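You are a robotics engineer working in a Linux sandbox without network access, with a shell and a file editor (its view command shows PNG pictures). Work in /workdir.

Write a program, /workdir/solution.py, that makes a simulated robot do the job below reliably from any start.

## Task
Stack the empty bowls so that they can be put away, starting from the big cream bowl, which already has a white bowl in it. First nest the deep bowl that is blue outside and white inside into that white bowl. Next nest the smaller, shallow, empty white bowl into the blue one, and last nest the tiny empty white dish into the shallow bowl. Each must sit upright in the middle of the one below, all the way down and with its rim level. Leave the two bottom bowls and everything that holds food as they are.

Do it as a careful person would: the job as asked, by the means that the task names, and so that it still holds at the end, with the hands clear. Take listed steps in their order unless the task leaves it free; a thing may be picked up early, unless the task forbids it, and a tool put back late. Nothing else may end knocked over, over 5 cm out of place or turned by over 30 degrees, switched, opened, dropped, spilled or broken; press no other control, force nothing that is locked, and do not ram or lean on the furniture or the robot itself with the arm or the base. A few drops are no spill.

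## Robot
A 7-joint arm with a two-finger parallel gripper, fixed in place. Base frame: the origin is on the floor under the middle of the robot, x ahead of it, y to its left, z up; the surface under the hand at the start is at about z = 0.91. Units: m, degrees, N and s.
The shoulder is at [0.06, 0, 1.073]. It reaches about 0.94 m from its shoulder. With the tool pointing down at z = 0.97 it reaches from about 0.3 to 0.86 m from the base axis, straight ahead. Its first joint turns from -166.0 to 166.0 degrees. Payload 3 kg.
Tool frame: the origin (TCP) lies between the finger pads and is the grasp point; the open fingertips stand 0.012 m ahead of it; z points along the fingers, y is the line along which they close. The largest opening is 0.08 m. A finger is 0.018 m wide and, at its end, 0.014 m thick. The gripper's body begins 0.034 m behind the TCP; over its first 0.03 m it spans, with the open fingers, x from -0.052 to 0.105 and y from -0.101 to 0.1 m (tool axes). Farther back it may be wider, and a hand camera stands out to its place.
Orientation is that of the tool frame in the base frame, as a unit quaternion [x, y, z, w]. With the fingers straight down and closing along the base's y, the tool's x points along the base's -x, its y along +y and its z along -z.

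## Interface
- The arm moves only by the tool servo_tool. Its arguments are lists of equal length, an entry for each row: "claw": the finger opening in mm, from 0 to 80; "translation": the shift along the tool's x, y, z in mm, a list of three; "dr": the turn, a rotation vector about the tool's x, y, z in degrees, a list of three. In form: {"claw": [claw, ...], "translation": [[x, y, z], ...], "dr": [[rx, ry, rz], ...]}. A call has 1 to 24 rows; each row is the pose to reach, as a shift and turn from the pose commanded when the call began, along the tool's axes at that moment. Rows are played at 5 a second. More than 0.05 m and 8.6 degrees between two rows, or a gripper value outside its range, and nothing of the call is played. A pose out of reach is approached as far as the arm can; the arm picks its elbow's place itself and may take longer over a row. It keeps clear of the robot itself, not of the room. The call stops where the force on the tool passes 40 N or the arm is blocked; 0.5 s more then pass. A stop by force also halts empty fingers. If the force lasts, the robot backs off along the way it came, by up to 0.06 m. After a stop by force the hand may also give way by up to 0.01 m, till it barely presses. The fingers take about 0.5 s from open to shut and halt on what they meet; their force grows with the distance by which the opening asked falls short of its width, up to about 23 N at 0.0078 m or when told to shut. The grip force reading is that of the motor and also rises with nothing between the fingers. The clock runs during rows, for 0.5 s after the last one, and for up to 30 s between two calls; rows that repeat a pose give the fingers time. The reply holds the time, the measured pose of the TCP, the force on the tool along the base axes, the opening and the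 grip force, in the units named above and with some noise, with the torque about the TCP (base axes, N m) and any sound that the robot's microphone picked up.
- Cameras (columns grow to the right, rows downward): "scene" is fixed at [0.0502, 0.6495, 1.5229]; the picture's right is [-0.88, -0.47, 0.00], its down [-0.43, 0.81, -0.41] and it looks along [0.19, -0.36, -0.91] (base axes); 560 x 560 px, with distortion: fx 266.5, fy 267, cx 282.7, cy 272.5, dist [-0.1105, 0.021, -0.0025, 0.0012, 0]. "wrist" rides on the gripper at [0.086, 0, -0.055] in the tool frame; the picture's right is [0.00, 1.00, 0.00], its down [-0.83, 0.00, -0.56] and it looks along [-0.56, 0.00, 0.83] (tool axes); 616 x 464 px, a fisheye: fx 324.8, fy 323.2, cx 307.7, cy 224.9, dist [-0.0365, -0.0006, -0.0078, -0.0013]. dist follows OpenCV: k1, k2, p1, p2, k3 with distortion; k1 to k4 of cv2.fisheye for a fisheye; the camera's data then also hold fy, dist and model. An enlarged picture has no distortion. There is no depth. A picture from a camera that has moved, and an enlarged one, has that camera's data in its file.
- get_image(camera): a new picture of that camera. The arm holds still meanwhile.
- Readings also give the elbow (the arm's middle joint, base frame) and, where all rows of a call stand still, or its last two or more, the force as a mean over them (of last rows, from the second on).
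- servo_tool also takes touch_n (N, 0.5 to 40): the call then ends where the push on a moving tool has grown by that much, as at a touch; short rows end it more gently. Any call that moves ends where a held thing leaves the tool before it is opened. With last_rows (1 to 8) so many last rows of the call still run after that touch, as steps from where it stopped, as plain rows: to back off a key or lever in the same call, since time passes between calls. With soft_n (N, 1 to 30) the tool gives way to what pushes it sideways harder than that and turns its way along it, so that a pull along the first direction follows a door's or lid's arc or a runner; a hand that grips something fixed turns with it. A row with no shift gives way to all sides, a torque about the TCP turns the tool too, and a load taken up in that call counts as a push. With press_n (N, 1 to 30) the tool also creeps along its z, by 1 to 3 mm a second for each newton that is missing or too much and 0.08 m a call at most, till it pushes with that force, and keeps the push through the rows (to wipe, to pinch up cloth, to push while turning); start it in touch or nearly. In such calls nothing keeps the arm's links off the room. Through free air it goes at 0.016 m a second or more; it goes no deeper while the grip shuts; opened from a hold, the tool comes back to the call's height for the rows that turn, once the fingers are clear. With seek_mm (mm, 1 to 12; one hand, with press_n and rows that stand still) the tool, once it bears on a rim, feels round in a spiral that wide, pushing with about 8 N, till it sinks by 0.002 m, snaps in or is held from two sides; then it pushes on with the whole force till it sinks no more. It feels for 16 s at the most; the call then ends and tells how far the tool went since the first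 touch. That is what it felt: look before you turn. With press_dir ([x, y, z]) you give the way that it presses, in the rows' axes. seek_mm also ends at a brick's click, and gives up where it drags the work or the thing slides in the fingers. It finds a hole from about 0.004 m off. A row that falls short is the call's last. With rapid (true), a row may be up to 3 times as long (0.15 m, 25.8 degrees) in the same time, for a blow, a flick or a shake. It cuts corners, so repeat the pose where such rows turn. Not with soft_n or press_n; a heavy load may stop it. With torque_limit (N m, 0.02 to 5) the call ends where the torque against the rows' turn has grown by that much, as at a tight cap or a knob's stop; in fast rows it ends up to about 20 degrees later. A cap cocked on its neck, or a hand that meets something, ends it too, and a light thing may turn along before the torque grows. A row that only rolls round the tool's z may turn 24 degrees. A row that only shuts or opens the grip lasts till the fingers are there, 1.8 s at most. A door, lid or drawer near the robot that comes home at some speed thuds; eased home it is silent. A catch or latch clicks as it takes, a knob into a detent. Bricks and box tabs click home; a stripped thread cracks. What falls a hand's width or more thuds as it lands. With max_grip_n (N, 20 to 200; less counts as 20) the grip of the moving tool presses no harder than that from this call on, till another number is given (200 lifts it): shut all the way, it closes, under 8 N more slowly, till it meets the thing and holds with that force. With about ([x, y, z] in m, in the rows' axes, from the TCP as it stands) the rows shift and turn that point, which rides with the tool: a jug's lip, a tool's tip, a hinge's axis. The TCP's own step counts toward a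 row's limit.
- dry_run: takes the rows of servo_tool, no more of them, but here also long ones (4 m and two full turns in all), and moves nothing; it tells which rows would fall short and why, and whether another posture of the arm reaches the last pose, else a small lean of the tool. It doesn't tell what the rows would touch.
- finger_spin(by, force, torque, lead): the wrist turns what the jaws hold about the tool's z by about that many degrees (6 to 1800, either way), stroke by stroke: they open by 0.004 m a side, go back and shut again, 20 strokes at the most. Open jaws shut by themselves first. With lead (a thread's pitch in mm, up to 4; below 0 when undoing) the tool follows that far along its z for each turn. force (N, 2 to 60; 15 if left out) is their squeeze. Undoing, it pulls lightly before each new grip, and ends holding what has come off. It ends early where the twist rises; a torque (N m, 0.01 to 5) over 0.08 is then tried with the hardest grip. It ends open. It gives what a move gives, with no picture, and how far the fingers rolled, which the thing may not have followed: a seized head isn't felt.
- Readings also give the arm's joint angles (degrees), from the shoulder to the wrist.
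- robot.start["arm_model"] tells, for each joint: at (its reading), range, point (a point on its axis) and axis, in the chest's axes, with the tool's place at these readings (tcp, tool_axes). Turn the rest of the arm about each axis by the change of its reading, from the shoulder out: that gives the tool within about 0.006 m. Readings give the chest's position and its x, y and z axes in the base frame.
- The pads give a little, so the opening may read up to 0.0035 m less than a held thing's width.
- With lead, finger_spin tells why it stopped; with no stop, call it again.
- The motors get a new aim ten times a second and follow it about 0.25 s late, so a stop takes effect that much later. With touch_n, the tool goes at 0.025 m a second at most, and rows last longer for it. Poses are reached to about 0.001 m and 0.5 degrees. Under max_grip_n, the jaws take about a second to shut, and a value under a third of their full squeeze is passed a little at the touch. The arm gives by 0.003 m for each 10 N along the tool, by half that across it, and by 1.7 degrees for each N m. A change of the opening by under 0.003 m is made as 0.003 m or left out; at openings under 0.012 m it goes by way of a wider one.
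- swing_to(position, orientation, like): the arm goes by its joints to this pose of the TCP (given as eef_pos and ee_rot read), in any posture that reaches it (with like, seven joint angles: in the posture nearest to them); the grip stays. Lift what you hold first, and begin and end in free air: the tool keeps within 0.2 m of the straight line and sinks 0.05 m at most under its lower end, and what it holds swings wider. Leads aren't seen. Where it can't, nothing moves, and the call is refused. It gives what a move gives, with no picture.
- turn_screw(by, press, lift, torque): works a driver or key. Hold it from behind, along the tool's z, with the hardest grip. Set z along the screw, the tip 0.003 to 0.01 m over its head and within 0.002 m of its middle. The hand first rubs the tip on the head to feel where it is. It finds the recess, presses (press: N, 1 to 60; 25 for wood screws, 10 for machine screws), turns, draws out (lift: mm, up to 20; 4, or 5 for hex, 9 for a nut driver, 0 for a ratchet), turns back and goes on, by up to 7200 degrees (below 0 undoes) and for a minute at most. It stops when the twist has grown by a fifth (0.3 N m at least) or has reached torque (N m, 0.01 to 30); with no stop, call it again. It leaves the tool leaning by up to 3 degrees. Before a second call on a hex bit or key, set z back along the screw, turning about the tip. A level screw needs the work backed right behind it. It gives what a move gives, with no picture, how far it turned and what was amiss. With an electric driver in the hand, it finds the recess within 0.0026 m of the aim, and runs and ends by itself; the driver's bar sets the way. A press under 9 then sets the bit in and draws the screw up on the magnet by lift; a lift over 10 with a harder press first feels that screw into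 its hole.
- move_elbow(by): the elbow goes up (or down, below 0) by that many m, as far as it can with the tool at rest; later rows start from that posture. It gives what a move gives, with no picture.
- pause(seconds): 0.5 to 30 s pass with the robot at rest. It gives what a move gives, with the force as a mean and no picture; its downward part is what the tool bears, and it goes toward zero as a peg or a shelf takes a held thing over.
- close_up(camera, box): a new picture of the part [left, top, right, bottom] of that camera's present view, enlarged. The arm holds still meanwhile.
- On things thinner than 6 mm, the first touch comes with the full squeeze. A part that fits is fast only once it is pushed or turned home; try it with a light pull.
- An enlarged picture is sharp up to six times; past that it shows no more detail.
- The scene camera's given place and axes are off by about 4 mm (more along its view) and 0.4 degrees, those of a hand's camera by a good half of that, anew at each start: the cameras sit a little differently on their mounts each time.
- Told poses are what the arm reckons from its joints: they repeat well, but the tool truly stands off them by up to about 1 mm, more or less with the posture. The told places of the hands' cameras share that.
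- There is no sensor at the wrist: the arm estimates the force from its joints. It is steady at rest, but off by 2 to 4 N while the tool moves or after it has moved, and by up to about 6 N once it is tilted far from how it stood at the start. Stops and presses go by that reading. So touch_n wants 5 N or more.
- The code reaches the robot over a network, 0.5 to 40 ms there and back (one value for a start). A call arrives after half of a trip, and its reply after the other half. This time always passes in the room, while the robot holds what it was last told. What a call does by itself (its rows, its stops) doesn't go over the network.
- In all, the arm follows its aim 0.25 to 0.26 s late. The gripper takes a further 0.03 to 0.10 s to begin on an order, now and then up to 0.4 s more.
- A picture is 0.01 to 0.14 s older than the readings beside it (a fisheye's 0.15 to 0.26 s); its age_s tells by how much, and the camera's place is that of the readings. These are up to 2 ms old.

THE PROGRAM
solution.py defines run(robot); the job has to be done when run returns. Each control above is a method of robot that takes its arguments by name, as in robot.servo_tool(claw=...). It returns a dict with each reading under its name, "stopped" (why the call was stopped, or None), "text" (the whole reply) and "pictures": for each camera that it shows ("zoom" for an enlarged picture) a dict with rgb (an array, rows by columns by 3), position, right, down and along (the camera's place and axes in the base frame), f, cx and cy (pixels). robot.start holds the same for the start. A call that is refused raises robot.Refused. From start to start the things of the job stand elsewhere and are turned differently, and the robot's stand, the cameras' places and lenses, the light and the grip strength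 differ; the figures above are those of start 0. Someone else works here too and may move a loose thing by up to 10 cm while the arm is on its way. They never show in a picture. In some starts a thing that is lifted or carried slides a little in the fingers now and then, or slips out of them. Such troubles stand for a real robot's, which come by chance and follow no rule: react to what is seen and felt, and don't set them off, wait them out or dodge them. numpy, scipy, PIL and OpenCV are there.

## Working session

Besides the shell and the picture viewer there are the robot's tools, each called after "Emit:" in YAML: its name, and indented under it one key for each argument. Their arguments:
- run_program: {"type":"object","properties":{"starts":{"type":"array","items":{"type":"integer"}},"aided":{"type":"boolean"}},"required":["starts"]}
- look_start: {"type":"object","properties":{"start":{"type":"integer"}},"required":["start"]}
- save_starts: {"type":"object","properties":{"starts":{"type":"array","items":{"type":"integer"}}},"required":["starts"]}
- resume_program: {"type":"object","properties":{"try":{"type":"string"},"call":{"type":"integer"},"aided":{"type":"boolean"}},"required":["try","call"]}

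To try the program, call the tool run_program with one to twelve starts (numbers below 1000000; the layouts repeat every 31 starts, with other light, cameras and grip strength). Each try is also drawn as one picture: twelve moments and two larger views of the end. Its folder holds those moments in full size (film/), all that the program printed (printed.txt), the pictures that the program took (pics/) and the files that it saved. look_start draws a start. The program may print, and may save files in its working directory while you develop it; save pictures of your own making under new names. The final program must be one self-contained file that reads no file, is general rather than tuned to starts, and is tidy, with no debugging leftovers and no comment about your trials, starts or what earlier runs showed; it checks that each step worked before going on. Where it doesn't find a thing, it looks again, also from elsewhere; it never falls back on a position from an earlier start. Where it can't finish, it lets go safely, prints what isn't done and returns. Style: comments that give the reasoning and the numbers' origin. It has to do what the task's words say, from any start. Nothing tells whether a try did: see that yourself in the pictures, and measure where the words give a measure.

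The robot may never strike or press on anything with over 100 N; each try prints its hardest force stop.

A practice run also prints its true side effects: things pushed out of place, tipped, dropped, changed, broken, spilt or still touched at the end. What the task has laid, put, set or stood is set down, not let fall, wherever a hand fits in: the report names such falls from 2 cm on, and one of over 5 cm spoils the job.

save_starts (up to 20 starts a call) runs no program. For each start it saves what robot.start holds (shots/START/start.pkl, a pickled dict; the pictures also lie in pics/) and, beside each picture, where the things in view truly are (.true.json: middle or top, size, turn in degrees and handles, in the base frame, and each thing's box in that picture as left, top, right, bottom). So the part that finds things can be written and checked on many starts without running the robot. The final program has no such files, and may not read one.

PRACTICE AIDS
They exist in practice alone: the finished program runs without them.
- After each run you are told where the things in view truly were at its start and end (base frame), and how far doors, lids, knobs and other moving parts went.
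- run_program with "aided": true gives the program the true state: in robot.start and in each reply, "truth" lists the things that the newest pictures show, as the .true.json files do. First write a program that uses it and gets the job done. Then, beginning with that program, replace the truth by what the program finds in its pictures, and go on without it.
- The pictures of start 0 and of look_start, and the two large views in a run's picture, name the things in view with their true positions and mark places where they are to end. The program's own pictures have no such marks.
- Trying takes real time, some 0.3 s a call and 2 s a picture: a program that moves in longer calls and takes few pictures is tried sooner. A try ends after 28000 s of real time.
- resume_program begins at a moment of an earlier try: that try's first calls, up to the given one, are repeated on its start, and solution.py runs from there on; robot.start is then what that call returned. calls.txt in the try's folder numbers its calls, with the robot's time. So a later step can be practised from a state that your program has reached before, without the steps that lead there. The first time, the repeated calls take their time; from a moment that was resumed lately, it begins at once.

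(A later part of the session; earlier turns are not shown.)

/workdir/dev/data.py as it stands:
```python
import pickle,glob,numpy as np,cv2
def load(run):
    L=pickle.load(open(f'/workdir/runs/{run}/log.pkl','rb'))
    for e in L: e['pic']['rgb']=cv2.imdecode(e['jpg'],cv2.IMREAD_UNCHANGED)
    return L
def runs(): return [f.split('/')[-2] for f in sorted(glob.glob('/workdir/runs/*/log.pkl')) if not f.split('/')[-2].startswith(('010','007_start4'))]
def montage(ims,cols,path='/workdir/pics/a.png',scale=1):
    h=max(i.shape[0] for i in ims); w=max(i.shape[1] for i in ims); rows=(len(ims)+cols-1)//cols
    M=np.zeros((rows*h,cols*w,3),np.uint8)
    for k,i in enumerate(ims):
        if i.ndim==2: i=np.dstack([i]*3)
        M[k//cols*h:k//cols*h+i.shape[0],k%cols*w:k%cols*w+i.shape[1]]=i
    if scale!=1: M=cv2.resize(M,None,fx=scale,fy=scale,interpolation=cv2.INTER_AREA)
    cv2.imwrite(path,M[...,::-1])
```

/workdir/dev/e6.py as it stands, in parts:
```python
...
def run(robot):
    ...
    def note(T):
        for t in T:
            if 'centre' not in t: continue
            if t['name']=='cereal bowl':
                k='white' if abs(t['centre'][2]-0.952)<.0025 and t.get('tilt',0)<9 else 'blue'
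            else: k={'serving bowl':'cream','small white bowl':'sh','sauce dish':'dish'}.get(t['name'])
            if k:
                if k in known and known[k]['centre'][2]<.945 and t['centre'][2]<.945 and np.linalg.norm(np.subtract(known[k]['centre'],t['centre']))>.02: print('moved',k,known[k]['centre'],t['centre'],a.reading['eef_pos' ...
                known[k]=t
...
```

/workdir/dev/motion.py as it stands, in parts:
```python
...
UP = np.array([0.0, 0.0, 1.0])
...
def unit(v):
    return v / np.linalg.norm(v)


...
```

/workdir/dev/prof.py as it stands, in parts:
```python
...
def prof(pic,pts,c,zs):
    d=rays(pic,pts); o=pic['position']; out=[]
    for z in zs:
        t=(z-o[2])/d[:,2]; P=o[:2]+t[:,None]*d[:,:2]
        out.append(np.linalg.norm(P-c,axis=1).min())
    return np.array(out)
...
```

View /workdir/pics/a.png

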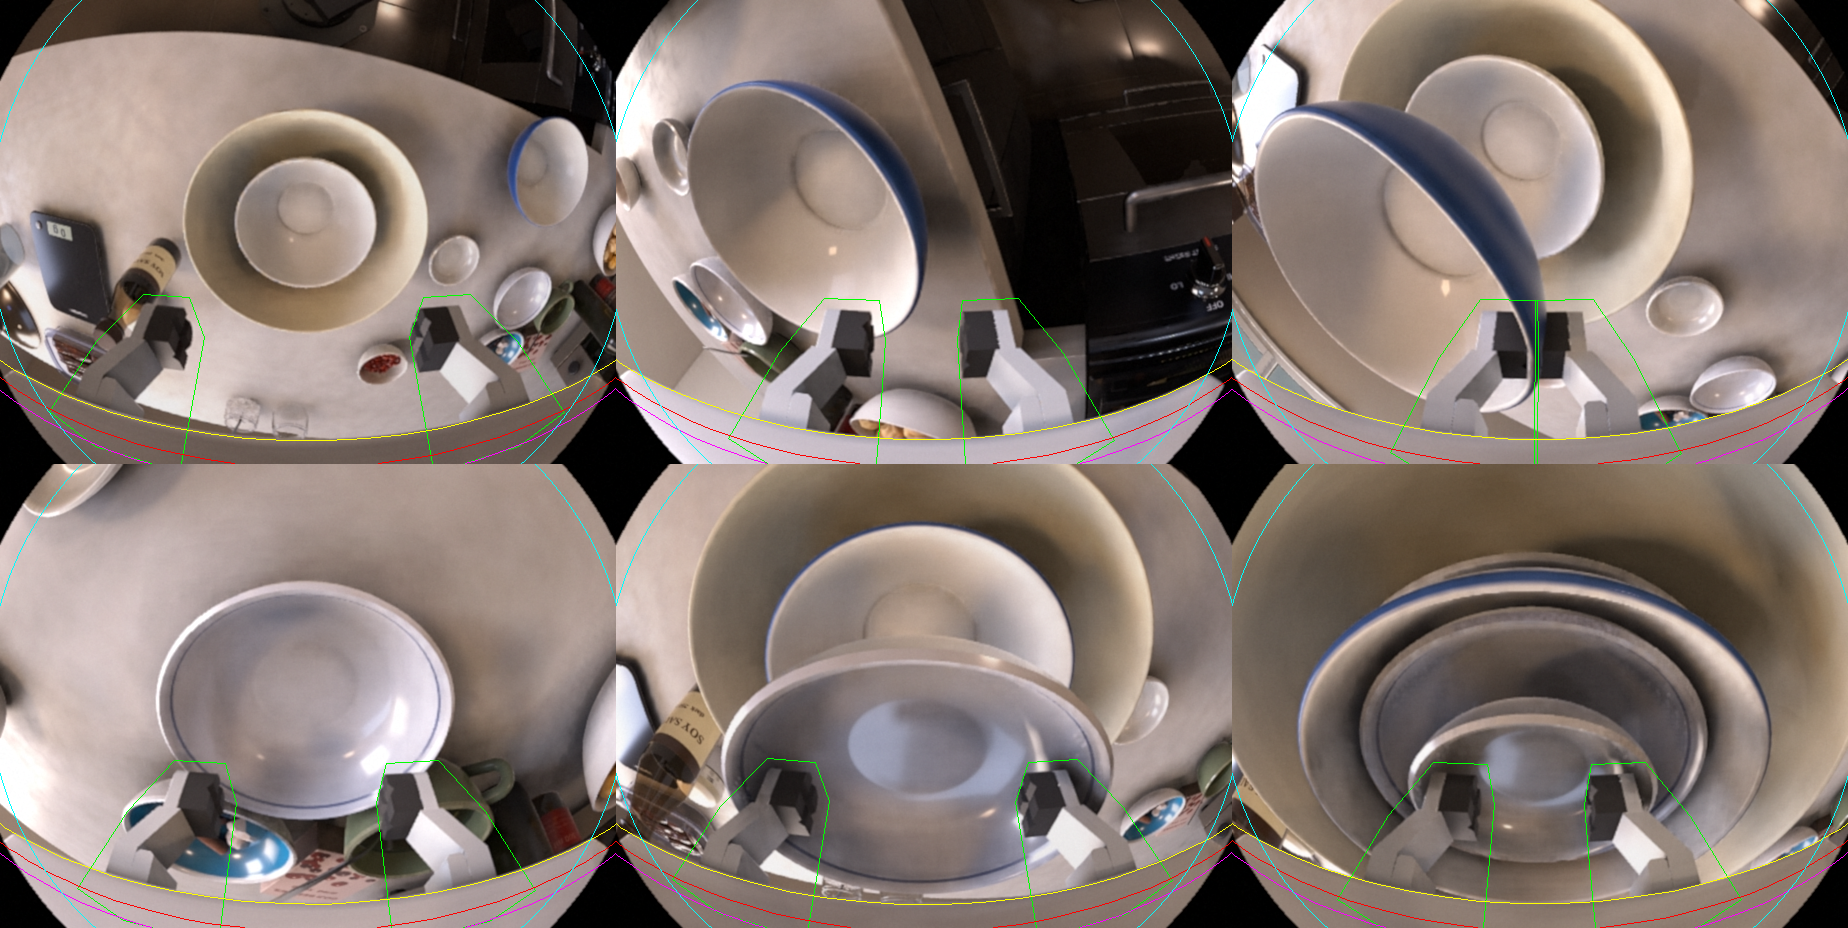

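```bash
cd /workdir && cat > dev/vision.py <<'E'
from collections import namedtuple
from scipy.optimize import least_squares
from scipy.ndimage import gaussian_filter1d

COUNTER = 0.91
Bowl = namedtuple("Bowl", "name radius height")
CREAM = Bowl("cream bowl", 0.125, 0.100)
WHITE = Bowl("white bowl", 0.075, 0.068)
BLUE = Bowl("blue bowl", 0.075, 0.068)
SHALLOW = Bowl("shallow bowl", 0.061, 0.041)
DISH = Bowl("tiny dish", 0.040, 0.025)
EDGE = {CREAM.name: 0.0015, WHITE.name: 0.0012, BLUE.name: 0.002, SHALLOW.name: 0.001, DISH.name: 0.001}
Rim = namedtuple("Rim", "centre axis")


class View:
    def __init__(self, picture, mount=None, hand=None):
        self.lens, self.mount = picture, np.zeros(6) if mount is None else mount
        self.told = np.array(picture["position"], float), Rot.from_matrix(np.column_stack([picture[k] for k in ("right", "down", "along")])).as_matrix()
        self.colour = np.log(cv2.GaussianBlur(picture["rgb"].astype(np.float32), (0, 0), 0.7) + 12)
        self.clear = np.zeros(self.colour.shape[:2], np.uint8)
        self.clear[3:-3, 3:-3] = 1
        if hand:
            p, R, width = hand
            body = [[0.024, y, -0.034] for y in np.linspace(-0.2, 0.2, 41)] + [[-0.1, y, -0.034] for y in (0.3, 0, -0.3)]
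            cv2.fillPoly(self.clear, [self.project(p + np.array(body) @ R.T)[0].astype(np.int32)], 0)
            for side in (-1, 1):
                finger = [[x * half, side * (width / 2 + y), z] for x in (-1, 1) for half, thick, z in ((0.011, 0.016, 0.014), (0.014, 0.031, -0.04)) for y in (-0.003, thick)]
                cv2.fillConvexPoly(self.clear, cv2.convexHull(self.project(p + np.array(finger) @ R.T)[0].astype(np.int32)), 0)

    def pose(self, mount=None):
        mount = self.mount if mount is None else mount
        origin, axes = self.told
        return origin + axes @ mount[:3], axes @ Rot.from_rotvec(mount[3:]).as_matrix()

    def project(self, points):
        origin, axes = self.pose()
        x, y, z = np.moveaxis(((points - origin) @ axes).astype(np.float32), -1, 0)
        k, r = self.lens["dist"], np.hypot(x, y) + 1e-9
        off_axis = np.arctan2(r, z)
        if self.lens["model"] == "fisheye":
            s = off_axis * np.polyval([*k[::-1], 1], off_axis ** 2) / r
            a, b = x * s, y * s
        else:
            a, b = x / np.maximum(z, 0.01), y / np.maximum(z, 0.01)
            r2 = a * a + b * b
            s = np.polyval([k[4], k[1], k[0], 1], r2)
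            a, b = a * s + 2 * k[2] * a * b + k[3] * (r2 + 2 * a * a), b * s + 2 * k[3] * a * b + k[2] * (r2 + 2 * b * b)
        pixels = np.stack([self.lens["f"] * a + self.lens["cx"], self.lens["fy"] * b + self.lens["cy"]], -1)
        return pixels.astype(np.float32), off_axis < 1.02

    def sample(self, points):
        pixels, ahead = self.project(points)
        return cv2.remap(self.colour, pixels, None, cv2.INTER_LINEAR), ahead & (cv2.remap(self.clear, pixels, None, cv2.INTER_NEAREST) > 0)


def spokes(axis, n):
    u = unit(np.cross([0.0, 1.0, 0.0], axis))
    a = np.linspace(0, 2 * np.pi, n, endpoint=False)[:, None]
    return np.cos(a) * u + np.sin(a) * np.cross(axis, u)


def edge_rays(view, bowl, rim, window):
    out = spokes(rim.axis, 120)
    offsets = np.arange(-0.003 - window, 0.003 + window, 0.00025)
    radius = bowl.radius - EDGE[bowl.name]
    colour, seen = view.sample(rim.centre + out[:, None] * (radius + offsets)[:, None])
    fall = -gaussian_filter1d(gaussian_filter1d(colour @ MIX[bowl.name], 0.8, axis=0, mode="wrap"), 2, axis=1, order=1) * 4
    peak = np.zeros(fall.shape, bool)
    peak[:, 1:-1] = (fall[:, 1:-1] >= fall[:, 2:]) & (fall[:, 1:-1] > fall[:, :-2])
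    merit = peak * fall * np.exp(-0.5 * (offsets / window) ** 2) * (np.abs(offsets) <= window)
    seen = seen.all(1)
    good = seen & (merit.max(1) > 0.01)
    origin, axes = view.pose()
    points = rim.centre + out * (radius + offsets[merit.argmax(1)])[:, None]
    return (points[good] - origin) @ axes, seen.sum()


MIX = {CREAM.name: np.array([2, 0, -2.]), WHITE.name: np.array([.2, .3, .5]), BLUE.name: np.array([1.3, 0.2, -.5]), SHALLOW.name: np.array([.3, .35, .35]), DISH.name: np.array([.3, .35, .35])}


def misses(pose, rays, bowl, rim):
    origin, axes = pose
    rays = rays @ axes.T
    hits = origin + rays * ((rim.centre - origin) @ rim.axis / (rays @ rim.axis))[:, None] - rim.centre
    r = np.linalg.norm(hits, axis=1)
    slant = np.einsum("ij,ij->i", rays, hits) / r / (rays @ rim.axis)
    return (r - bowl.radius + EDGE[bowl.name]) / np.hypot(1, slant)
E
cat > dev/vl.py <<'E'
import sys; sys.path.insert(0,'/workdir/dev')
from data import *
exec(open('/workdir/dev/motion.py').read()); exec(open('/workdir/dev/vision.py').read())
KB={'cream':CREAM,'white':WHITE,'blue':BLUE,'sh':SHALLOW,'dish':DISH}
def mkview(e,mount=None):
    s=e['state']; hand=(np.array(s['eef_pos']),Rot.from_quat(s['ee_rot']).as_matrix(),s['grip_width']) if e['cam']=='wrist' else None
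    return View(e['pic'],mount if hand else None,hand)
def true_rim(e,k):
    return Rim(np.array(e['known'][k]['centre'])+[0,0,KB[k].height/2],UP)
E
cat > /tmp/v.py <<'E'
exec(open('/workdir/dev/vl.py').read())
# calibrate against truth, look at residuals
cal={}; rows=[]
for run in runs():
    L=load(run); T={e['tag']:e for e in L}; mount=np.zeros(6)
    use=[(f'first{i}','white') for i in range(3)]+[(f'{k}_{t}',k) for k in('blue','sh','dish') for t in('look0','look1','look2','high')]+[(f'{k}_check{i}',k) for k in('blue','sh','dish') for i in range(3)]
    use=[(mkview(T[t],mount),KB[k],true_rim(T[t],k),t,k) for t,k in use if t in T and k in T[t]['known'] and not('dish_check' in t and run in('012_start6','012_start22'))]
    for w in(.007,.004,.002):
        E=[edge_rays(v,b,r,w)[0] for v,b,r,_,_ in use]
        f=lambda m: np.r_[np.concatenate([misses(v.pose(m),e,b,r) for (v,b,r,_,_),e in zip(use,E)])/.0005,m/([.003]*3+[.005]*3)]
        mount[:]=least_squares(f,mount,loss='soft_l1',x_scale=.003).x
    cal[run]=mount.copy()
    print(run,(mount[:3]*1000).round(1),np.degrees(mount[3:]).round(2))
    for (v,b,r,t,k),e in zip(use,E):
        o,A=v.pose(); d=e@A.T; h=o+d*((r.centre-o)[2]/d[:,2])[:,None]-r.centre; sl=np.degrees(np.arctan((d*h).sum(1)/np.linalg.norm(h,axis=1)/-d[:,2]))
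        rows+=[(k+('_n' if 'check' in t else ''),s,m) for s,m in zip(sl,misses(v.pose(),e,b,r))]
pickle.dump(cal,open('/tmp/cal.pkl','wb'))
for k in sorted({r[0] for r in rows}):
    A=np.array([r[1:] for r in rows if r[0]==k]); print(k,[f'{lo}:{np.median(A[m,1])*1000:.2f}/{np.std(A[m,1])*1000:.2f}' for lo in range(-50,50,15) for m in[(A[:,0]>lo)&(A[:,0]<lo+15)] if m.sum()>30])
E
time python /tmp/v.py
```

```text
007_start1 [-4.   1.1 -2.4] [-0.18  0.2   0.38]
007_start2 [-3.3  0.1  5.6] [0.32 0.49 0.19]
007_start8 [2.5 0.2 3.4] [-0.13  0.29 -0.01]
012_start22 [-0.1 -0.8  4.5] [-0.12  0.29  0.26]
012_start26 [0.2 1.3 2.9] [-0.01 -0.03 -0.02]
012_start3 [-0.8 -1.3 -1.6] [-0.28  0.17  0.02]
012_start4 [ 0.9  0.6 -0.6] [-0.06  0.33  0.08]
012_start5 [0.3 1.1 2.1] [-0.28  0.3   0.23]
012_start6 [ 1.2 -0.3  3.1] [-0.27 -0.02  0.24]
blue ['-20:0.01/0.69', '-5:-0.02/0.88', '10:-0.02/0.80', '25:-0.08/0.70', '40:-0.12/0.49']
blue_n ['-20:0.25/0.43', '-5:0.17/0.74', '10:0.07/0.80', '25:0.07/0.55']
dish ['-20:1.22/0.78', '-5:0.56/0.73', '10:0.42/0.66', '25:0.29/0.65']
dish_n ['-20:1.45/0.48', '-5:0.81/0.72', '10:0.41/0.62', '25:0.14/0.50']
sh ['-20:1.17/0.78', '-5:0.67/0.70', '10:0.24/0.59', '25:-0.02/0.57', '40:-0.02/0.58']
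sh_n ['-20:0.67/0.55', '-5:0.22/0.74', '10:-0.46/0.70', '25:-0.53/0.59']
white ['-20:1.07/0.39', '-5:0.70/0.66', '10:0.35/0.74', '25:0.56/0.53']
real	0m3.956s
user	0m5.306s
sys	0m0.354s
```

```bash
cd /workdir && cat > dev/vision.py <<'E'
from collections import namedtuple
from scipy.optimize import least_squares
from scipy.ndimage import gaussian_filter1d

COUNTER = 0.91
Bowl = namedtuple("Bowl", "name radius height mix")
GREY = (0.3, 0.35, 0.35)
CREAM = Bowl("cream bowl", 0.1235, 0.100, (2.0, 0.0, -2.0))
WHITE = Bowl("white bowl", 0.0744, 0.067, GREY)
BLUE = Bowl("blue bowl", 0.0730, 0.068, (1.3, 0.2, -0.5))
SHALLOW = Bowl("shallow bowl", 0.0605, 0.0395, GREY)
DISH = Bowl("tiny dish", 0.0397, 0.0235, GREY)
Rim = namedtuple("Rim", "centre axis")


class View:
    def __init__(self, picture, mount=None, hand=None):
        self.lens, self.mount = picture, np.zeros(6) if mount is None else mount
        self.told = np.array(picture["position"], float), Rot.from_matrix(np.column_stack([picture[k] for k in ("right", "down", "along")])).as_matrix()
        self.colour = np.log(cv2.GaussianBlur(picture["rgb"].astype(np.float32), (0, 0), 0.7) + 12)
        self.clear = np.zeros(self.colour.shape[:2], np.uint8)
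        self.clear[3:-3, 3:-3] = 1
        if hand:
            p, R, width = hand
            body = [[0.024, y, -0.034] for y in np.linspace(-0.2, 0.2, 41)] + [[-0.1, y, -0.034] for y in (0.3, 0, -0.3)]
            cv2.fillPoly(self.clear, [self.project(p + np.array(body) @ R.T)[0].astype(np.int32)], 0)
            for side in (-1, 1):
                finger = [[x * half, side * (width / 2 + y), z] for x in (-1, 1) for half, thick, z in ((0.011, 0.016, 0.014), (0.014, 0.031, -0.04)) for y in (-0.003, thick)]
                cv2.fillConvexPoly(self.clear, cv2.convexHull(self.project(p + np.array(finger) @ R.T)[0].astype(np.int32)), 0)

    def pose(self, mount=None):
        mount = self.mount if mount is None else mount
        origin, axes = self.told
        return origin + axes @ mount[:3], axes @ Rot.from_rotvec(mount[3:]).as_matrix()

    def project(self, points):
        origin, axes = self.pose()
        x, y, z = np.moveaxis(((points - origin) @ axes).astype(np.float32), -1, 0)
        k, r = self.lens["dist"], np.hypot(x, y) + 1e-9
        off_axis = np.arctan2(r, z)
        if self.lens["model"] == "fisheye":
            s = off_axis * np.polyval([*k[::-1], 1], off_axis ** 2) / r
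            a, b = x * s, y * s
        else:
            a, b = x / np.maximum(z, 0.01), y / np.maximum(z, 0.01)
            r2 = a * a + b * b
            s = np.polyval([k[4], k[1], k[0], 1], r2)
            a, b = a * s + 2 * k[2] * a * b + k[3] * (r2 + 2 * a * a), b * s + 2 * k[3] * a * b + k[2] * (r2 + 2 * b * b)
        pixels = np.stack([self.lens["f"] * a + self.lens["cx"], self.lens["fy"] * b + self.lens["cy"]], -1)
        return pixels.astype(np.float32), off_axis < 1.02

    def sample(self, points):
        pixels, ahead = self.project(points)
        return cv2.remap(self.colour, pixels, None, cv2.INTER_LINEAR), ahead & (cv2.remap(self.clear, pixels, None, cv2.INTER_NEAREST) > 0)


def spokes(axis, n):
    u = unit(np.cross([0.0, 1.0, 0.0], axis))
    a = np.linspace(0, 2 * np.pi, n, endpoint=False)[:, None]
    return np.cos(a) * u + np.sin(a) * np.cross(axis, u)


def level_grid(centre, half, step):
    ticks = np.arange(-half, half + step / 2, step)
    x, y = np.meshgrid(ticks, ticks)
    return centre + np.stack([x, y, 0 * x], -1)


def ring_votes(view, bowl, grid, step):
    colour, seen = view.sample(grid)
    seen = cv2.erode(seen.astype(np.float32), np.ones((5, 5)))
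    image = cv2.GaussianBlur(colour @ np.float32(bowl.mix), (0, 0), 0.8)
    gx, gy = (cv2.Sobel(image, -1, *d, scale=1 / 8) for d in ((1, 0), (0, 1)))
    size = np.hypot(gx, gy) + 1e-6
    weight = seen * size / (size + 0.015)
    x, y, _ = np.moveaxis(level_grid(0, step * round(bowl.radius / step + 4), step), -1, 0)
    ring = np.exp(-0.5 * ((np.hypot(x, y) - bowl.radius) / step) ** 2)
    ring /= ring.sum()
    inward, slope = np.arctan2(-y, -x), np.arctan2(gy, gx)

    def around(image, kernel):
        return cv2.filter2D(image, -1, kernel.astype(np.float32), borderType=cv2.BORDER_CONSTANT)
    votes = sum(around(weight * wave(n * slope), ring * wave(n * inward)) for n in (1, 2, 3) for wave in (np.cos, np.sin)) / 3
    return votes, around(seen, ring)


def edge_rays(view, bowl, rim, window):
    out = spokes(rim.axis, 120)
    offsets = np.arange(-0.003 - window, 0.003 + window, 0.00025)
    colour, seen = view.sample(rim.centre + out[:, None] * (bowl.radius + offsets)[:, None])
    fall = -gaussian_filter1d(gaussian_filter1d(colour @ bowl.mix, 0.8, axis=0, mode="wrap"), 2, axis=1, order=1) * 4
    peak = np.zeros(fall.shape, bool)
    peak[:, 1:-1] = (fall[:, 1:-1] >= fall[:, 2:]) & (fall[:, 1:-1] > fall[:, :-2])
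    merit = peak * fall * np.exp(-0.5 * (offsets / window) ** 2) * (np.abs(offsets) <= window)
    seen = seen.all(1)
    good = seen & (merit.max(1) > 0.01)
    origin, axes = view.pose()
    points = rim.centre + out * (bowl.radius + offsets[merit.argmax(1)])[:, None]
    return (points[good] - origin) @ axes, seen.sum()


def misses(pose, rays, bowl, rim):
    origin, axes = pose
    rays = rays @ axes.T
    hits = origin + rays * ((rim.centre - origin) @ rim.axis / (rays @ rim.axis))[:, None] - rim.centre
    r = np.linalg.norm(hits, axis=1)
    slant = np.einsum("ij,ij->i", rays, hits) / r / (rays @ rim.axis)
    return (r - bowl.radius) / np.hypot(1, slant)
E
cat > dev/vl.py <<'E'
import sys; sys.path.insert(0,'/workdir/dev')
from data import *
exec(open('/workdir/dev/motion.py').read()); exec(open('/workdir/dev/vision.py').read())
KB={'cream':CREAM,'white':WHITE,'blue':BLUE,'sh':SHALLOW,'dish':DISH}
FULL={'cream':.1,'white':.068,'blue':.068,'sh':.041,'dish':.025}
def mkview(e,mount=None):
    s=e['state']; hand=(np.array(s['eef_pos']),Rot.from_quat(s['ee_rot']).as_matrix(),s['grip_width']) if e['cam']=='wrist' else None
    return View(e['pic'],mount if hand else None,hand)
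def true_rim(e,k):
    return Rim(np.array(e['known'][k]['centre'])+[0,0,KB[k].height-FULL[k]/2],UP)
E
cat > /tmp/v.py <<'E'
exec(open('/workdir/dev/vl.py').read())
import time
for run in runs():
    L=load(run); T={e['tag']:e for e in L}
    K=T['blue_look2']
    for tags in (['scene0'],['first0','first1','first2'],['blue_look1']):
        if tags[0] not in T: continue
        V=[mkview(T[t]) for t in tags]; out=[]; t0=time.time()
        for k in('cream','blue','sh','dish'):
            b=KB[k]; step=.0025; g=level_grid(np.array([.3,.2,COUNTER+b.height]),.65,step)
            r=[ring_votes(v,b,g,step) for v in V]; vo=sum(a for a,_ in r); se=sum(a for _,a in r); S=vo/(se+.3)
            if k not in K['known']: continue
            d=np.linalg.norm(g[...,:2]-K['known'][k]['centre'][:2],axis=-1); dw=np.linalg.norm(g[...,:2]-K['known']['white']['centre'][:2],axis=-1)
            o=np.where((d>.015)&((dw>.1)|(k=='cream')),S,0)
            out.append(f'{k} {S[d<.012].max():.2f}({se[d<.012].max()/len(V):.1f})/{o.max():.2f}')
        print(run,tags[0],*out,round(time.time()-t0,1))
E
time python /tmp/v.py
```

```text
007_start1 scene0 cream 0.25(1.0)/0.22 blue 0.37(1.0)/0.33 sh 0.50(1.0)/0.38 dish 0.40(1.0)/0.34 0.4
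007_start1 first0 cream 0.47(1.0)/0.27 blue 0.59(1.0)/0.36 sh 0.66(1.0)/0.49 dish 0.58(0.9)/0.37 1.0
007_start1 blue_look1 cream 0.46(0.8)/0.39 blue 0.50(1.0)/0.31 sh 0.54(1.0)/0.35 dish 0.40(1.0)/0.36 0.4
007_start2 scene0 cream 0.44(1.0)/0.43 blue 0.29(1.0)/0.35 sh 0.27(1.0)/0.31 dish 0.10(1.0)/0.42 0.4
007_start2 first0 cream 0.49(1.0)/0.37 blue 0.69(0.8)/0.39 sh 0.55(1.0)/0.48 dish 0.26(0.9)/0.45 1.0
007_start2 blue_look1 cream 0.40(0.4)/0.41 blue 0.48(1.0)/0.41 sh 0.44(0.8)/0.39 dish 0.16(1.0)/0.34 0.4
007_start8 scene0 cream 0.46(1.0)/0.42 blue 0.32(1.0)/0.38 sh 0.43(1.0)/0.30 dish 0.27(1.0)/0.33 0.4
007_start8 first0 cream 0.33(1.0)/0.28 blue 0.46(0.3)/0.31 sh 0.50(1.0)/0.37 dish 0.41(1.0)/0.38 1.0
007_start8 blue_look1 cream 0.28(0.3)/0.33 blue 0.38(1.0)/0.49 sh 0.34(0.8)/0.29 dish 0.21(1.0)/0.34 0.4
012_start22 scene0 cream 0.18(1.0)/0.38 blue 0.37(1.0)/0.42 sh 0.41(1.0)/0.27 dish 0.22(1.0)/0.39 0.4
012_start22 first0 cream 0.59(0.9)/0.27 blue 0.59(0.5)/0.26 sh 0.54(1.0)/0.31 dish 0.51(1.0)/0.32 1.0
012_start22 blue_look1 cream 0.31(0.3)/0.32 blue 0.41(1.0)/0.40 sh 0.40(1.0)/0.29 dish 0.32(1.0)/0.37 0.4
012_start26 scene0 cream 0.33(1.0)/0.30 blue 0.63(1.0)/0.42 sh 0.49(1.0)/0.42 dish 0.42(1.0)/0.33 0.4
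012_start26 first0 cream 0.00(0.0)/0.37 blue 0.42(0.8)/0.47 sh 0.49(0.8)/0.44 dish 0.55(0.3)/0.40 1.0
012_start26 blue_look1 cream 0.44(0.5)/0.44 blue 0.42(1.0)/0.42 sh 0.49(1.0)/0.45 dish 0.32(1.0)/0.38 0.4
012_start3 scene0 cream 0.44(1.0)/0.25 blue 0.08(1.0)/0.29 sh 0.55(1.0)/0.29 dish 0.51(1.0)/0.40 0.4
012_start3 first0 cream 0.58(1.0)/0.26 blue 0.65(0.9)/0.43 sh 0.62(1.0)/0.55 dish 0.46(1.0)/0.41 1.0
012_start3 blue_look1 cream 0.49(0.7)/0.31 blue 0.39(1.0)/0.35 sh 0.53(1.0)/0.30 dish 0.31(1.0)/0.33 0.4
012_start4 scene0 cream 0.22(1.0)/0.26 blue 0.49(1.0)/0.31 sh 0.39(1.0)/0.28 dish 0.39(1.0)/0.32 0.4
012_start4 first0 cream 0.51(1.0)/0.33 blue 0.71(0.9)/0.39 sh 0.61(1.0)/0.49 dish 0.42(1.0)/0.33 1.0
012_start4 blue_look1 cream 0.45(0.7)/0.32 blue 0.50(1.0)/0.34 sh 0.53(0.9)/0.29 dish 0.29(1.0)/0.40 0.4
012_start5 scene0 cream 0.39(1.0)/0.31 blue 0.47(1.0)/0.40 sh 0.52(1.0)/0.35 dish 0.29(1.0)/0.42 0.4
012_start5 first0 cream 0.45(1.0)/0.30 blue 0.69(1.0)/0.44 sh 0.64(1.0)/0.55 dish 0.53(0.9)/0.42 1.0
012_start5 blue_look1 cream 0.46(0.9)/0.33 blue 0.52(1.0)/0.32 sh 0.52(1.0)/0.34 dish 0.44(0.8)/0.32 0.4
012_start6 scene0 cream 0.34(1.0)/0.29 blue -0.02(1.0)/0.42 sh 0.47(1.0)/0.32 dish 0.34(1.0)/0.39 0.4
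012_start6 first0 cream 0.53(1.0)/0.29 blue -0.06(0.8)/0.68 sh 0.56(1.0)/0.38 dish 0.51(1.0)/0.33 1.0
012_start6 blue_look1 cream 0.45(0.6)/0.31 blue 0.51(1.0)/0.37 sh 0.54(0.7)/0.31 dish 0.27(1.0)/0.35 0.4
real	0m18.379s
user	0m18.633s
sys	0m0.304s
```

```bash
cd /workdir && cat > /tmp/v.py <<'E'
exec(open('/workdir/dev/vl.py').read())
import collections
R=collections.defaultdict(list)
for run in runs():
    L=load(run); T={e['tag']:e for e in L}
    for e in L:
        if not any(s in e['tag'] for s in('look','first','scene','high','pre','check')): continue
        v=mkview(e); px=v.colour[v.clear>0][::7]; lum=px.mean(1); ref=np.median(px[lum>np.percentile(lum,50)],0)
        for t in e['truth']:
            if t['name'] not in('cereal bowl','small white bowl','sauce dish','spice bowl','goji berry dish','green cup','kitchen timer') and 'chestnut' not in t['name'] or 'centre' not in t or t['name']=='peeled chestnut': continue
            c=np.array([*t['centre'][:2],t['foot_top_z'][1]]); r=t['size'][1]/2
            P=c+spokes(UP,24)[:,None]*np.linspace(.1,.8,8)[:,None]*r
            col,seen=v.sample(P)
            if seen.mean()<.9: continue
            x=col[seen]-ref; ch=np.c_[x[:,0]-x[:,1],x[:,2]-x[:,1]]
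            R[t['name']+('_n' if t['foot_top_z'][0]>.912 else '')].append([*np.median(ch,0),np.median(x.mean(1)),np.percentile(np.linalg.norm(ch,axis=1),75),np.linalg.norm(ch-np.median(ch,0),axis=1).mean()])
for k,v in R.items():
    print(k,len(v)); print(np.percentile(v,[1,10,50,90,99],axis=0).T.round(2).tolist())
E
time python /tmp/v.py
```

```text
cereal bowl 88
[[-0.05, -0.02, 0.02, 0.04, 0.05], [-0.11, -0.08, -0.04, 0.02, 0.06], [-0.28, -0.2, -0.09, 0.04, 0.1], [0.04, 0.05, 0.08, 0.11, 0.14], [0.02, 0.03, 0.04, 0.05, 0.07]]
small white bowl 170
[[-0.05, -0.04, -0.02, 0.0, 0.04], [-0.0, 0.03, 0.06, 0.08, 0.13], [-0.32, -0.2, -0.07, 0.03, 0.09], [0.05, 0.06, 0.08, 0.12, 0.16], [0.01, 0.02, 0.03, 0.04, 0.06]]
sauce dish 238
[[-0.05, -0.03, -0.01, 0.01, 0.05], [-0.05, -0.02, 0.0, 0.04, 0.08], [-0.42, -0.18, -0.05, 0.11, 0.24], [0.02, 0.03, 0.05, 0.08, 0.12], [0.01, 0.02, 0.03, 0.04, 0.05]]
cereal bowl_n 268
[[-0.03, -0.01, 0.02, 0.05, 0.11], [-0.1, -0.08, -0.02, 0.04, 0.08], [-0.44, -0.29, -0.15, -0.05, 0.07], [0.04, 0.05, 0.07, 0.12, 0.15], [0.02, 0.02, 0.03, 0.05, 0.06]]
kitchen timer 36
[[-0.01, 0.03, 0.04, 0.06, 0.17], [-0.15, -0.12, -0.11, -0.1, -0.04], [-0.71, -0.48, -0.18, -0.06, 0.12], [0.07, 0.13, 0.15, 0.2, 0.31], [0.03, 0.03, 0.04, 0.09, 0.11]]
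goji berry dish 81
[[0.05, 0.32, 0.57, 0.7, 0.78], [-0.16, -0.13, -0.11, -0.06, -0.0], [-1.35, -1.18, -1.0, -0.77, -0.42], [0.13, 0.62, 0.77, 0.87, 0.94], [0.04, 0.19, 0.27, 0.3, 0.34]]
green cup 35
[[-0.13, -0.07, -0.03, -0.02, -0.02], [-0.65, -0.54, -0.34, -0.23, -0.17], [-1.57, -1.55, -1.45, -1.31, -1.02], [0.25, 0.33, 0.4, 0.65, 0.76], [0.08, 0.1, 0.12, 0.2, 0.22]]
spice bowl 40
[[-0.34, -0.28, -0.22, -0.16, -0.03], [0.05, 0.12, 0.14, 0.16, 0.17], [-1.1, -1.02, -0.9, -0.72, -0.62], [0.36, 0.49, 0.57, 0.62, 0.66], [0.23, 0.27, 0.32, 0.36, 0.38]]
small white bowl_n 80
[[-0.03, -0.01, 0.0, 0.03, 0.09], [-0.05, -0.03, 0.02, 0.04, 0.08], [-0.48, -0.25, -0.11, -0.02, 0.06], [0.04, 0.04, 0.05, 0.09, 0.12], [0.01, 0.02, 0.03, 0.04, 0.05]]
sauce dish_n 21
[[-0.0, -0.0, 0.01, 0.05, 0.1], [-0.05, -0.04, -0.02, -0.0, 0.0], [-0.26, -0.2, -0.1, -0.04, 0.02], [0.02, 0.03, 0.05, 0.08, 0.12], [0.01, 0.01, 0.02, 0.03, 0.03]]
real	0m4.639s
user	0m4.705s
sys	0m0.124s
```

```bash
cd /workdir && python - <<'E'
s=open('dev/vision.py').read()
i=s.index('def ring_votes')
s=s[:i]+'''def ring_votes(view, bowl, grid, step):
    colour, seen = view.sample(grid)
    seen = cv2.erode(seen.astype(np.float32), np.ones((5, 5)))
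    image = cv2.GaussianBlur(colour @ np.float32(bowl.mix), (0, 0), 0.7)
    gx, gy = (cv2.Sobel(image, -1, *d, scale=1 / 8) for d in ((1, 0), (0, 1)))
    size = np.hypot(gx, gy)
    weight = seen * size / (size + 0.006)
    x, y, _ = np.moveaxis(level_grid(0, step * round(bowl.radius / step + 4), step), -1, 0)
    ring = np.exp(-0.5 * ((np.hypot(x, y) - bowl.radius) / step) ** 2)
    ring /= ring.sum()
    inward, slope = np.arctan2(-y, -x), np.arctan2(gy, gx)

    def around(image, kernel):
        return cv2.filter2D(image, -1, kernel.astype(np.float32), borderType=cv2.BORDER_CONSTANT)
    votes = sum(around(weight * wave(n * slope), ring * wave(n * inward)) for n in (1, 2, 3) for wave in (np.cos, np.sin)) / 3
    return votes / (around(seen, ring) + 0.3)


def edge_rays(view, bowl, rim, window):
    grain = view.grain(rim.centre)
    window = max(window, 2 * grain)
    out = spokes(rim.axis, 120)
    offsets = np.arange(-2 * grain - window, 2 * grain + window, grain / 4)
    colour, seen = view.sample(rim.centre + out[:, None] * (bowl.radius + offsets)[:, None])
    fall = -4 * gaussian_filter1d(gaussian_filter1d(colour @ bowl.mix, 0.8, axis=0, mode="wrap"), 2, axis=1, order=1)
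    peak = (fall >= np.roll(fall, 1, 1)) & (fall > np.roll(fall, -1, 1)) & (np.abs(offsets) <= window)
    merit = peak * fall * np.exp(-0.5 * (offsets / window) ** 2)
    seen = seen.all(1)
    good = seen & (merit.max(1) > 0.01)
    origin, axes = view.pose()
    points = rim.centre + out * (bowl.radius + offsets[merit.argmax(1)])[:, None]
    return (points[good] - origin) @ axes, seen.sum()


def misses(view, rays, bowl, rim, mount=None):
    origin, axes = view.pose(mount)
    rays = rays @ axes.T
    hits = origin + rays * ((rim.centre - origin) @ rim.axis / (rays @ rim.axis))[:, None] - rim.centre
    r = np.linalg.norm(hits, axis=1)
    slant = np.einsum("ij,ij->i", rays, hits) / r / (rays @ rim.axis)
    return (r - bowl.radius) / np.hypot(1, slant) / view.grain(rim.centre)


def shifted(rim, x):
    return Rim(rim.centre + x[:3], Rot.from_rotvec([x[3], x[4], 0]).apply(rim.axis))


def fit_rim(views, bowl, guess, free=False, window=0.005):
    n, x = 5 if free else 2, np.zeros(5)
    for w in (window, window / 2, 0, 0):
        edges = [edge_rays(view, bowl, shifted(guess, x), w) for view in views]

        def residuals(y):
            rim = shifted(guess, np.r_[y, x[n:]])
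            return np.concatenate([misses(view, rays, bowl, rim) for view, (rays, _) in zip(views, edges)])
        if sum(len(rays) for rays, _ in edges) < 30:
            return guess, 0.0
        fit = least_squares(residuals, x[:n], loss="cauchy", f_scale=0.7, x_scale=[1e-3, 1e-3, 1e-3, 0.02, 0.02][:n], xtol=1e-4, ftol=1e-4)
        x[:n] = fit.x
    return shifted(guess, x), np.sum(np.abs(fit.fun) < 0.8) / max(sum(seen for _, seen in edges), 60 * len(views))


def whiteness(view, bowl, rim):
    inside = rim.centre + spokes(rim.axis, 24)[:, None] * np.linspace(0.2, 0.8, 7)[:, None] * bowl.radius
    colour, seen = view.sample(inside)
    colour = colour[seen] - view.white
    tint = np.hypot(colour[:, 0] - colour[:, 1], colour[:, 2] - colour[:, 1])
    return np.sum((tint < 0.22) & (colour[:, 1] > -0.9)) / max(len(colour), 1)


def sightings(view, bowl, centre, half, count=8):
    step = 0.0017 if bowl is DISH else 0.0025
    grid = level_grid(centre, half + bowl.radius, step)
    votes = ring_votes(view, bowl, grid, step)
    peaks = (votes == cv2.dilate(votes, np.ones((9, 9)))) & (votes > 0.15)
    found = []
    for spot in grid[peaks][np.argsort(-votes[peaks])]:
        rim = Rim(spot, UP)
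        if bowl is CREAM or whiteness(view, bowl, rim) > 0.8:
            found.append(fit_rim([view], bowl, rim, window=0.003))
        if len(found) == count:
            break
    return sorted(found, key=lambda f: -f[1])
'''
s=s.replace('''    def pose(self''','''        px = self.colour[self.clear > 0][::7]
        self.white = np.median(px[px[:, 1] >= np.median(px[:, 1])], axis=0)

    def grain(self, point):
        return max(np.linalg.norm(point - self.told[0]) / self.lens["f"], 0.0007)

    def pose(self''')
open('dev/vision.py','w').write(s)
E
cat > /tmp/v.py <<'E'
exec(open('/workdir/dev/vl.py').read())
import time
for run in runs():
    L=load(run); T={e['tag']:e for e in L}
    K=T['blue_look2']
    for tag in ('scene0','first1','blue_look1'):
        if tag not in T: continue
        v=mkview(T[tag]); out=[]; t0=time.time()
        for k in('cream','blue','sh','dish'):
            b=KB[k]
            if k not in K['known']: continue
            F=sightings(v,b,np.array([.3,.2,COUNTER+b.height]),.6)
            c=K['known'][k]['centre']; cw=K['known']['white']['centre']
            d=lambda r,c: np.linalg.norm(r.centre[:2]-c[:2])
            t=[s for r,s in F if d(r,c)<.015]; o=[s for r,s in F if d(r,c)>=.015 and (k=='cream' or d(r,cw)>.1)]
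            out.append(f'{k} {max(t+[0]):.2f}/{max(o+[0]):.2f}')
        print(run,tag,*out,round(time.time()-t0,1))
E
time python /tmp/v.py
```

```text
007_start1 scene0 cream 0.53/0.53 blue 0.79/0.48 sh 1.00/0.67 dish 0.97/0.53 0.7
007_start1 first1 cream 0.49/0.23 blue 0.88/0.59 sh 0.83/0.52 dish 0.86/0.55 0.6
007_start1 blue_look1 cream 0.60/0.57 blue 0.59/0.38 sh 0.91/0.34 dish 0.90/0.63 0.6
007_start2 scene0 cream 0.82/0.44 blue 0.58/0.62 sh 0.51/0.61 dish 0.00/0.60 0.6
007_start2 first1 cream 0.41/0.00 blue 0.53/0.32 sh 0.32/0.43 dish 0.33/0.38 0.6
007_start2 blue_look1 cream 0.33/0.44 blue 0.55/0.30 sh 0.44/0.39 dish 0.00/0.38 0.6
007_start8 scene0 cream 0.62/0.48 blue 0.75/0.43 sh 0.79/0.59 dish 0.72/0.46 0.7
007_start8 first1 cream 0.64/0.00 blue 0.45/0.37 sh 0.44/0.53 dish 0.68/0.42 0.6
007_start8 blue_look1 cream 0.45/0.47 blue 0.72/0.38 sh 0.58/0.26 dish 0.79/0.41 0.5
012_start22 scene0 cream 0.00/0.53 blue 0.79/0.57 sh 0.87/0.53 dish 0.59/0.65 0.6
012_start22 first1 cream 0.45/0.00 blue 0.79/0.43 sh 0.50/0.48 dish 0.75/0.46 0.6
012_start22 blue_look1 cream 0.00/0.49 blue 0.70/0.00 sh 0.50/0.47 dish 0.74/0.42 0.5
012_start26 scene0 cream 0.48/0.47 blue 0.77/0.47 sh 0.46/0.44 dish 0.64/0.58 0.7
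012_start26 first1 cream 0.00/0.39 blue 0.65/0.39 sh 0.67/0.23 dish 0.68/0.68 0.6
012_start26 blue_look1 cream 0.70/0.67 blue 0.99/0.25 sh 0.60/0.24 dish 0.87/0.39 0.6
012_start3 scene0 cream 0.67/0.54 blue 0.00/0.47 sh 0.78/0.42 dish 1.00/0.59 0.7
012_start3 first1 cream 0.51/0.52 blue 0.85/0.41 sh 0.74/0.48 dish 0.88/0.56 0.6
012_start3 blue_look1 cream 0.63/0.41 blue 0.76/0.41 sh 0.83/0.38 dish 0.82/0.71 0.6
012_start4 scene0 cream 0.44/0.46 blue 0.69/0.45 sh 0.50/0.68 dish 1.00/0.61 0.6
012_start4 first1 cream 0.56/0.00 blue 0.90/0.51 sh 0.48/0.61 dish 0.78/0.53 0.6
012_start4 blue_look1 cream 0.67/0.45 blue 0.99/0.40 sh 0.75/0.21 dish 0.64/0.62 0.6
012_start5 scene0 cream 0.74/0.54 blue 0.87/0.47 sh 1.00/0.43 dish 0.95/0.67 0.7
012_start5 first1 cream 0.83/0.20 blue 0.95/0.45 sh 0.55/0.60 dish 0.71/0.50 0.6
012_start5 blue_look1 cream 0.80/0.62 blue 0.99/0.24 sh 0.73/0.55 dish 0.84/0.61 0.6
012_start6 scene0 cream 0.72/0.67 blue 0.00/0.72 sh 1.00/0.55 dish 0.98/0.62 0.7
012_start6 first1 cream 0.85/0.00 blue 0.00/0.56 sh 0.38/0.40 dish 0.62/0.53 0.6
012_start6 blue_look1 cream 0.75/0.40 blue 0.60/0.53 sh 0.68/0.26 dish 0.62/0.49 0.6
real	0m19.085s
user	0m19.336s
sys	0m0.202s
```

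```bash
cd /workdir && python - <<'E'
s=open('dev/vision.py').read()
i=s.index('def edge_rays'); j=s.index('def misses')
s=s[:i]+'''def falls(view, bowl, rim, offsets):
    out = spokes(rim.axis, 120)
    points = rim.centre + out[:, None] * (bowl.radius + offsets)[:, None]
    colour, seen = view.sample(points)
    fall = -4 * gaussian_filter1d(gaussian_filter1d(colour @ bowl.mix, 0.8, axis=0, mode="wrap"), 2, axis=1, order=1)
    seen = seen.all(1)
    return points[seen], fall[seen]


def edge_rays(view, bowl, rim, window):
    grain = view.grain(rim.centre)
    window = max(window, 2 * grain)
    offsets = np.arange(-2 * grain - window, 2 * grain + window, grain / 4)
    points, fall = falls(view, bowl, rim, offsets)
    peak = (fall >= np.roll(fall, 1, 1)) & (fall > np.roll(fall, -1, 1)) & (np.abs(offsets) <= window)
    merit = peak * fall * np.exp(-0.5 * (offsets / window) ** 2)
    good = np.flatnonzero(merit.max(1) > 0.012)
    origin, axes = view.pose()
    return (points[good, merit[good].argmax(1)] - origin) @ axes


def support(views, bowl, rim):
    scores = []
    for view in views:
        px = np.arange(-5, 5.1, 0.25)
        fall = falls(view, bowl, rim, px * view.grain(rim.centre))[1]
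        on, off = fall[:, np.abs(px) <= 0.75].max(1).clip(0), fall[:, np.abs(px) >= 2].max(1).clip(0)
        scores += list(on ** 2 / (on ** 2 + off ** 2 + 0.015 ** 2))
    return np.sum(scores) / max(len(scores), 60 * len(views))


'''+s[j:]
i=s.index('def fit_rim'); j=s.index('def whiteness')
s=s[:i]+'''def fit_rim(views, bowl, guess, doubt=(0.002, 0.001), window=0.005):
    x, sigma = np.zeros(5), np.array([0.02, 0.02, doubt[0], doubt[1], doubt[1]])
    for w in (window, window / 2, 0):
        edges = [edge_rays(view, bowl, shifted(guess, x), w) for view in views]
        if sum(map(len, edges)) < 30:
            return guess, 0.0

        def residuals(x):
            rim = shifted(guess, x)
            miss = np.concatenate([misses(view, rays, bowl, rim) for view, rays in zip(views, edges)])
            return np.r_[robust(miss), x / sigma]
        x = least_squares(residuals, x, x_scale=[1e-3, 1e-3, 1e-3, 0.02, 0.02], xtol=1e-3, ftol=1e-3).x
    return shifted(guess, x), support(views, bowl, shifted(guess, x))


def robust(miss):
    return np.sign(miss) * np.sqrt(np.log1p((miss / 0.7) ** 2)) / 3


'''+s[j:]
open('dev/vision.py','w').write(s)
E
sed -i 's/window=0.003))/doubt=(0.004, 0.01), window=0.003))/' dev/vision.py; time python /tmp/v.py
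```

```text
007_start1 scene0 cream 0.50/0.42 blue 0.75/0.42 sh 0.96/0.57 dish 0.95/0.43 0.7
007_start1 first1 cream 0.69/0.19 blue 0.84/0.49 sh 0.68/0.43 dish 0.73/0.43 0.6
007_start1 blue_look1 cream 0.69/0.58 blue 0.88/0.36 sh 0.73/0.27 dish 0.84/0.49 0.6
007_start2 scene0 cream 0.00/0.71 blue 0.61/0.47 sh 0.51/0.43 dish 0.00/0.47 0.7
007_start2 first1 cream 0.65/0.00 blue 0.71/0.29 sh 0.49/0.33 dish 0.37/0.34 0.6
007_start2 blue_look1 cream 0.36/0.36 blue 0.71/0.23 sh 0.45/0.35 dish 0.00/0.36 0.6
007_start8 scene0 cream 0.51/0.43 blue 0.73/0.39 sh 0.89/0.44 dish 0.85/0.45 0.7
007_start8 first1 cream 0.57/0.00 blue 0.41/0.33 sh 0.61/0.39 dish 0.58/0.36 0.5
007_start8 blue_look1 cream 0.42/0.35 blue 0.77/0.31 sh 0.64/0.26 dish 0.72/0.34 0.6
012_start22 scene0 cream 0.00/0.34 blue 0.76/0.45 sh 0.85/0.37 dish 0.52/0.52 0.6
012_start22 first1 cream 0.69/0.00 blue 0.70/0.37 sh 0.81/0.40 dish 0.80/0.43 0.6
012_start22 blue_look1 cream 0.00/0.43 blue 0.79/0.00 sh 0.92/0.35 dish 0.69/0.35 0.6
012_start26 scene0 cream 0.65/0.47 blue 0.71/0.37 sh 0.51/0.39 dish 0.68/0.42 0.7
012_start26 first1 cream 0.00/0.38 blue 0.61/0.35 sh 0.65/0.28 dish 0.53/0.53 0.5
012_start26 blue_look1 cream 0.64/0.46 blue 0.87/0.25 sh 0.73/0.23 dish 0.75/0.32 0.6
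012_start3 scene0 cream 0.73/0.43 blue 0.00/0.38 sh 0.94/0.43 dish 0.96/0.51 0.7
012_start3 first1 cream 0.69/0.35 blue 0.73/0.35 sh 0.70/0.34 dish 0.81/0.49 0.6
012_start3 blue_look1 cream 0.51/0.51 blue 0.81/0.34 sh 0.73/0.26 dish 0.69/0.56 0.6
012_start4 scene0 cream 0.48/0.39 blue 0.76/0.42 sh 0.88/0.41 dish 0.95/0.54 0.7
012_start4 first1 cream 0.67/0.00 blue 0.72/0.45 sh 0.60/0.51 dish 0.76/0.40 0.6
012_start4 blue_look1 cream 0.48/0.48 blue 0.83/0.35 sh 0.70/0.00 dish 0.66/0.44 0.5
012_start5 scene0 cream 0.55/0.51 blue 0.76/0.45 sh 0.92/0.36 dish 0.79/0.53 0.7
012_start5 first1 cream 0.65/0.18 blue 0.82/0.37 sh 0.68/0.45 dish 0.67/0.37 0.6
012_start5 blue_look1 cream 0.63/0.55 blue 0.86/0.00 sh 0.72/0.45 dish 0.76/0.46 0.6
012_start6 scene0 cream 0.53/0.53 blue 0.00/0.59 sh 0.89/0.46 dish 0.74/0.60 0.7
012_start6 first1 cream 0.65/0.00 blue 0.00/0.66 sh 0.49/0.34 dish 0.70/0.43 0.6
012_start6 blue_look1 cream 0.56/0.38 blue 0.78/0.43 sh 0.65/0.24 dish 0.56/0.36 0.6
real	0m19.295s
user	0m19.488s
sys	0m0.268s
```

```bash
cd /workdir && cat > /tmp/v2.py <<'E'
exec(open('/workdir/dev/vl.py').read())
T={e['tag']:e for e in load('007_start2')}
print([ (k,T['blue_look2']['known'][k]['centre']) for k in KB])
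montage([T[k]['pic']['rgb'] for k in ['scene0','first1','blue_look1','dish_look1','sh_look1','dish_check1']],3)
E
python /tmp/v2.py
```

```text
[('cream', [0.49, 0.0, 0.96]), ('white', [0.49, 0.0, 0.952]), ('blue', [0.399, 0.376, 0.944]), ('sh', [0.573, 0.382, 0.931]), ('dish', [0.705, 0.068, 0.923])]
```

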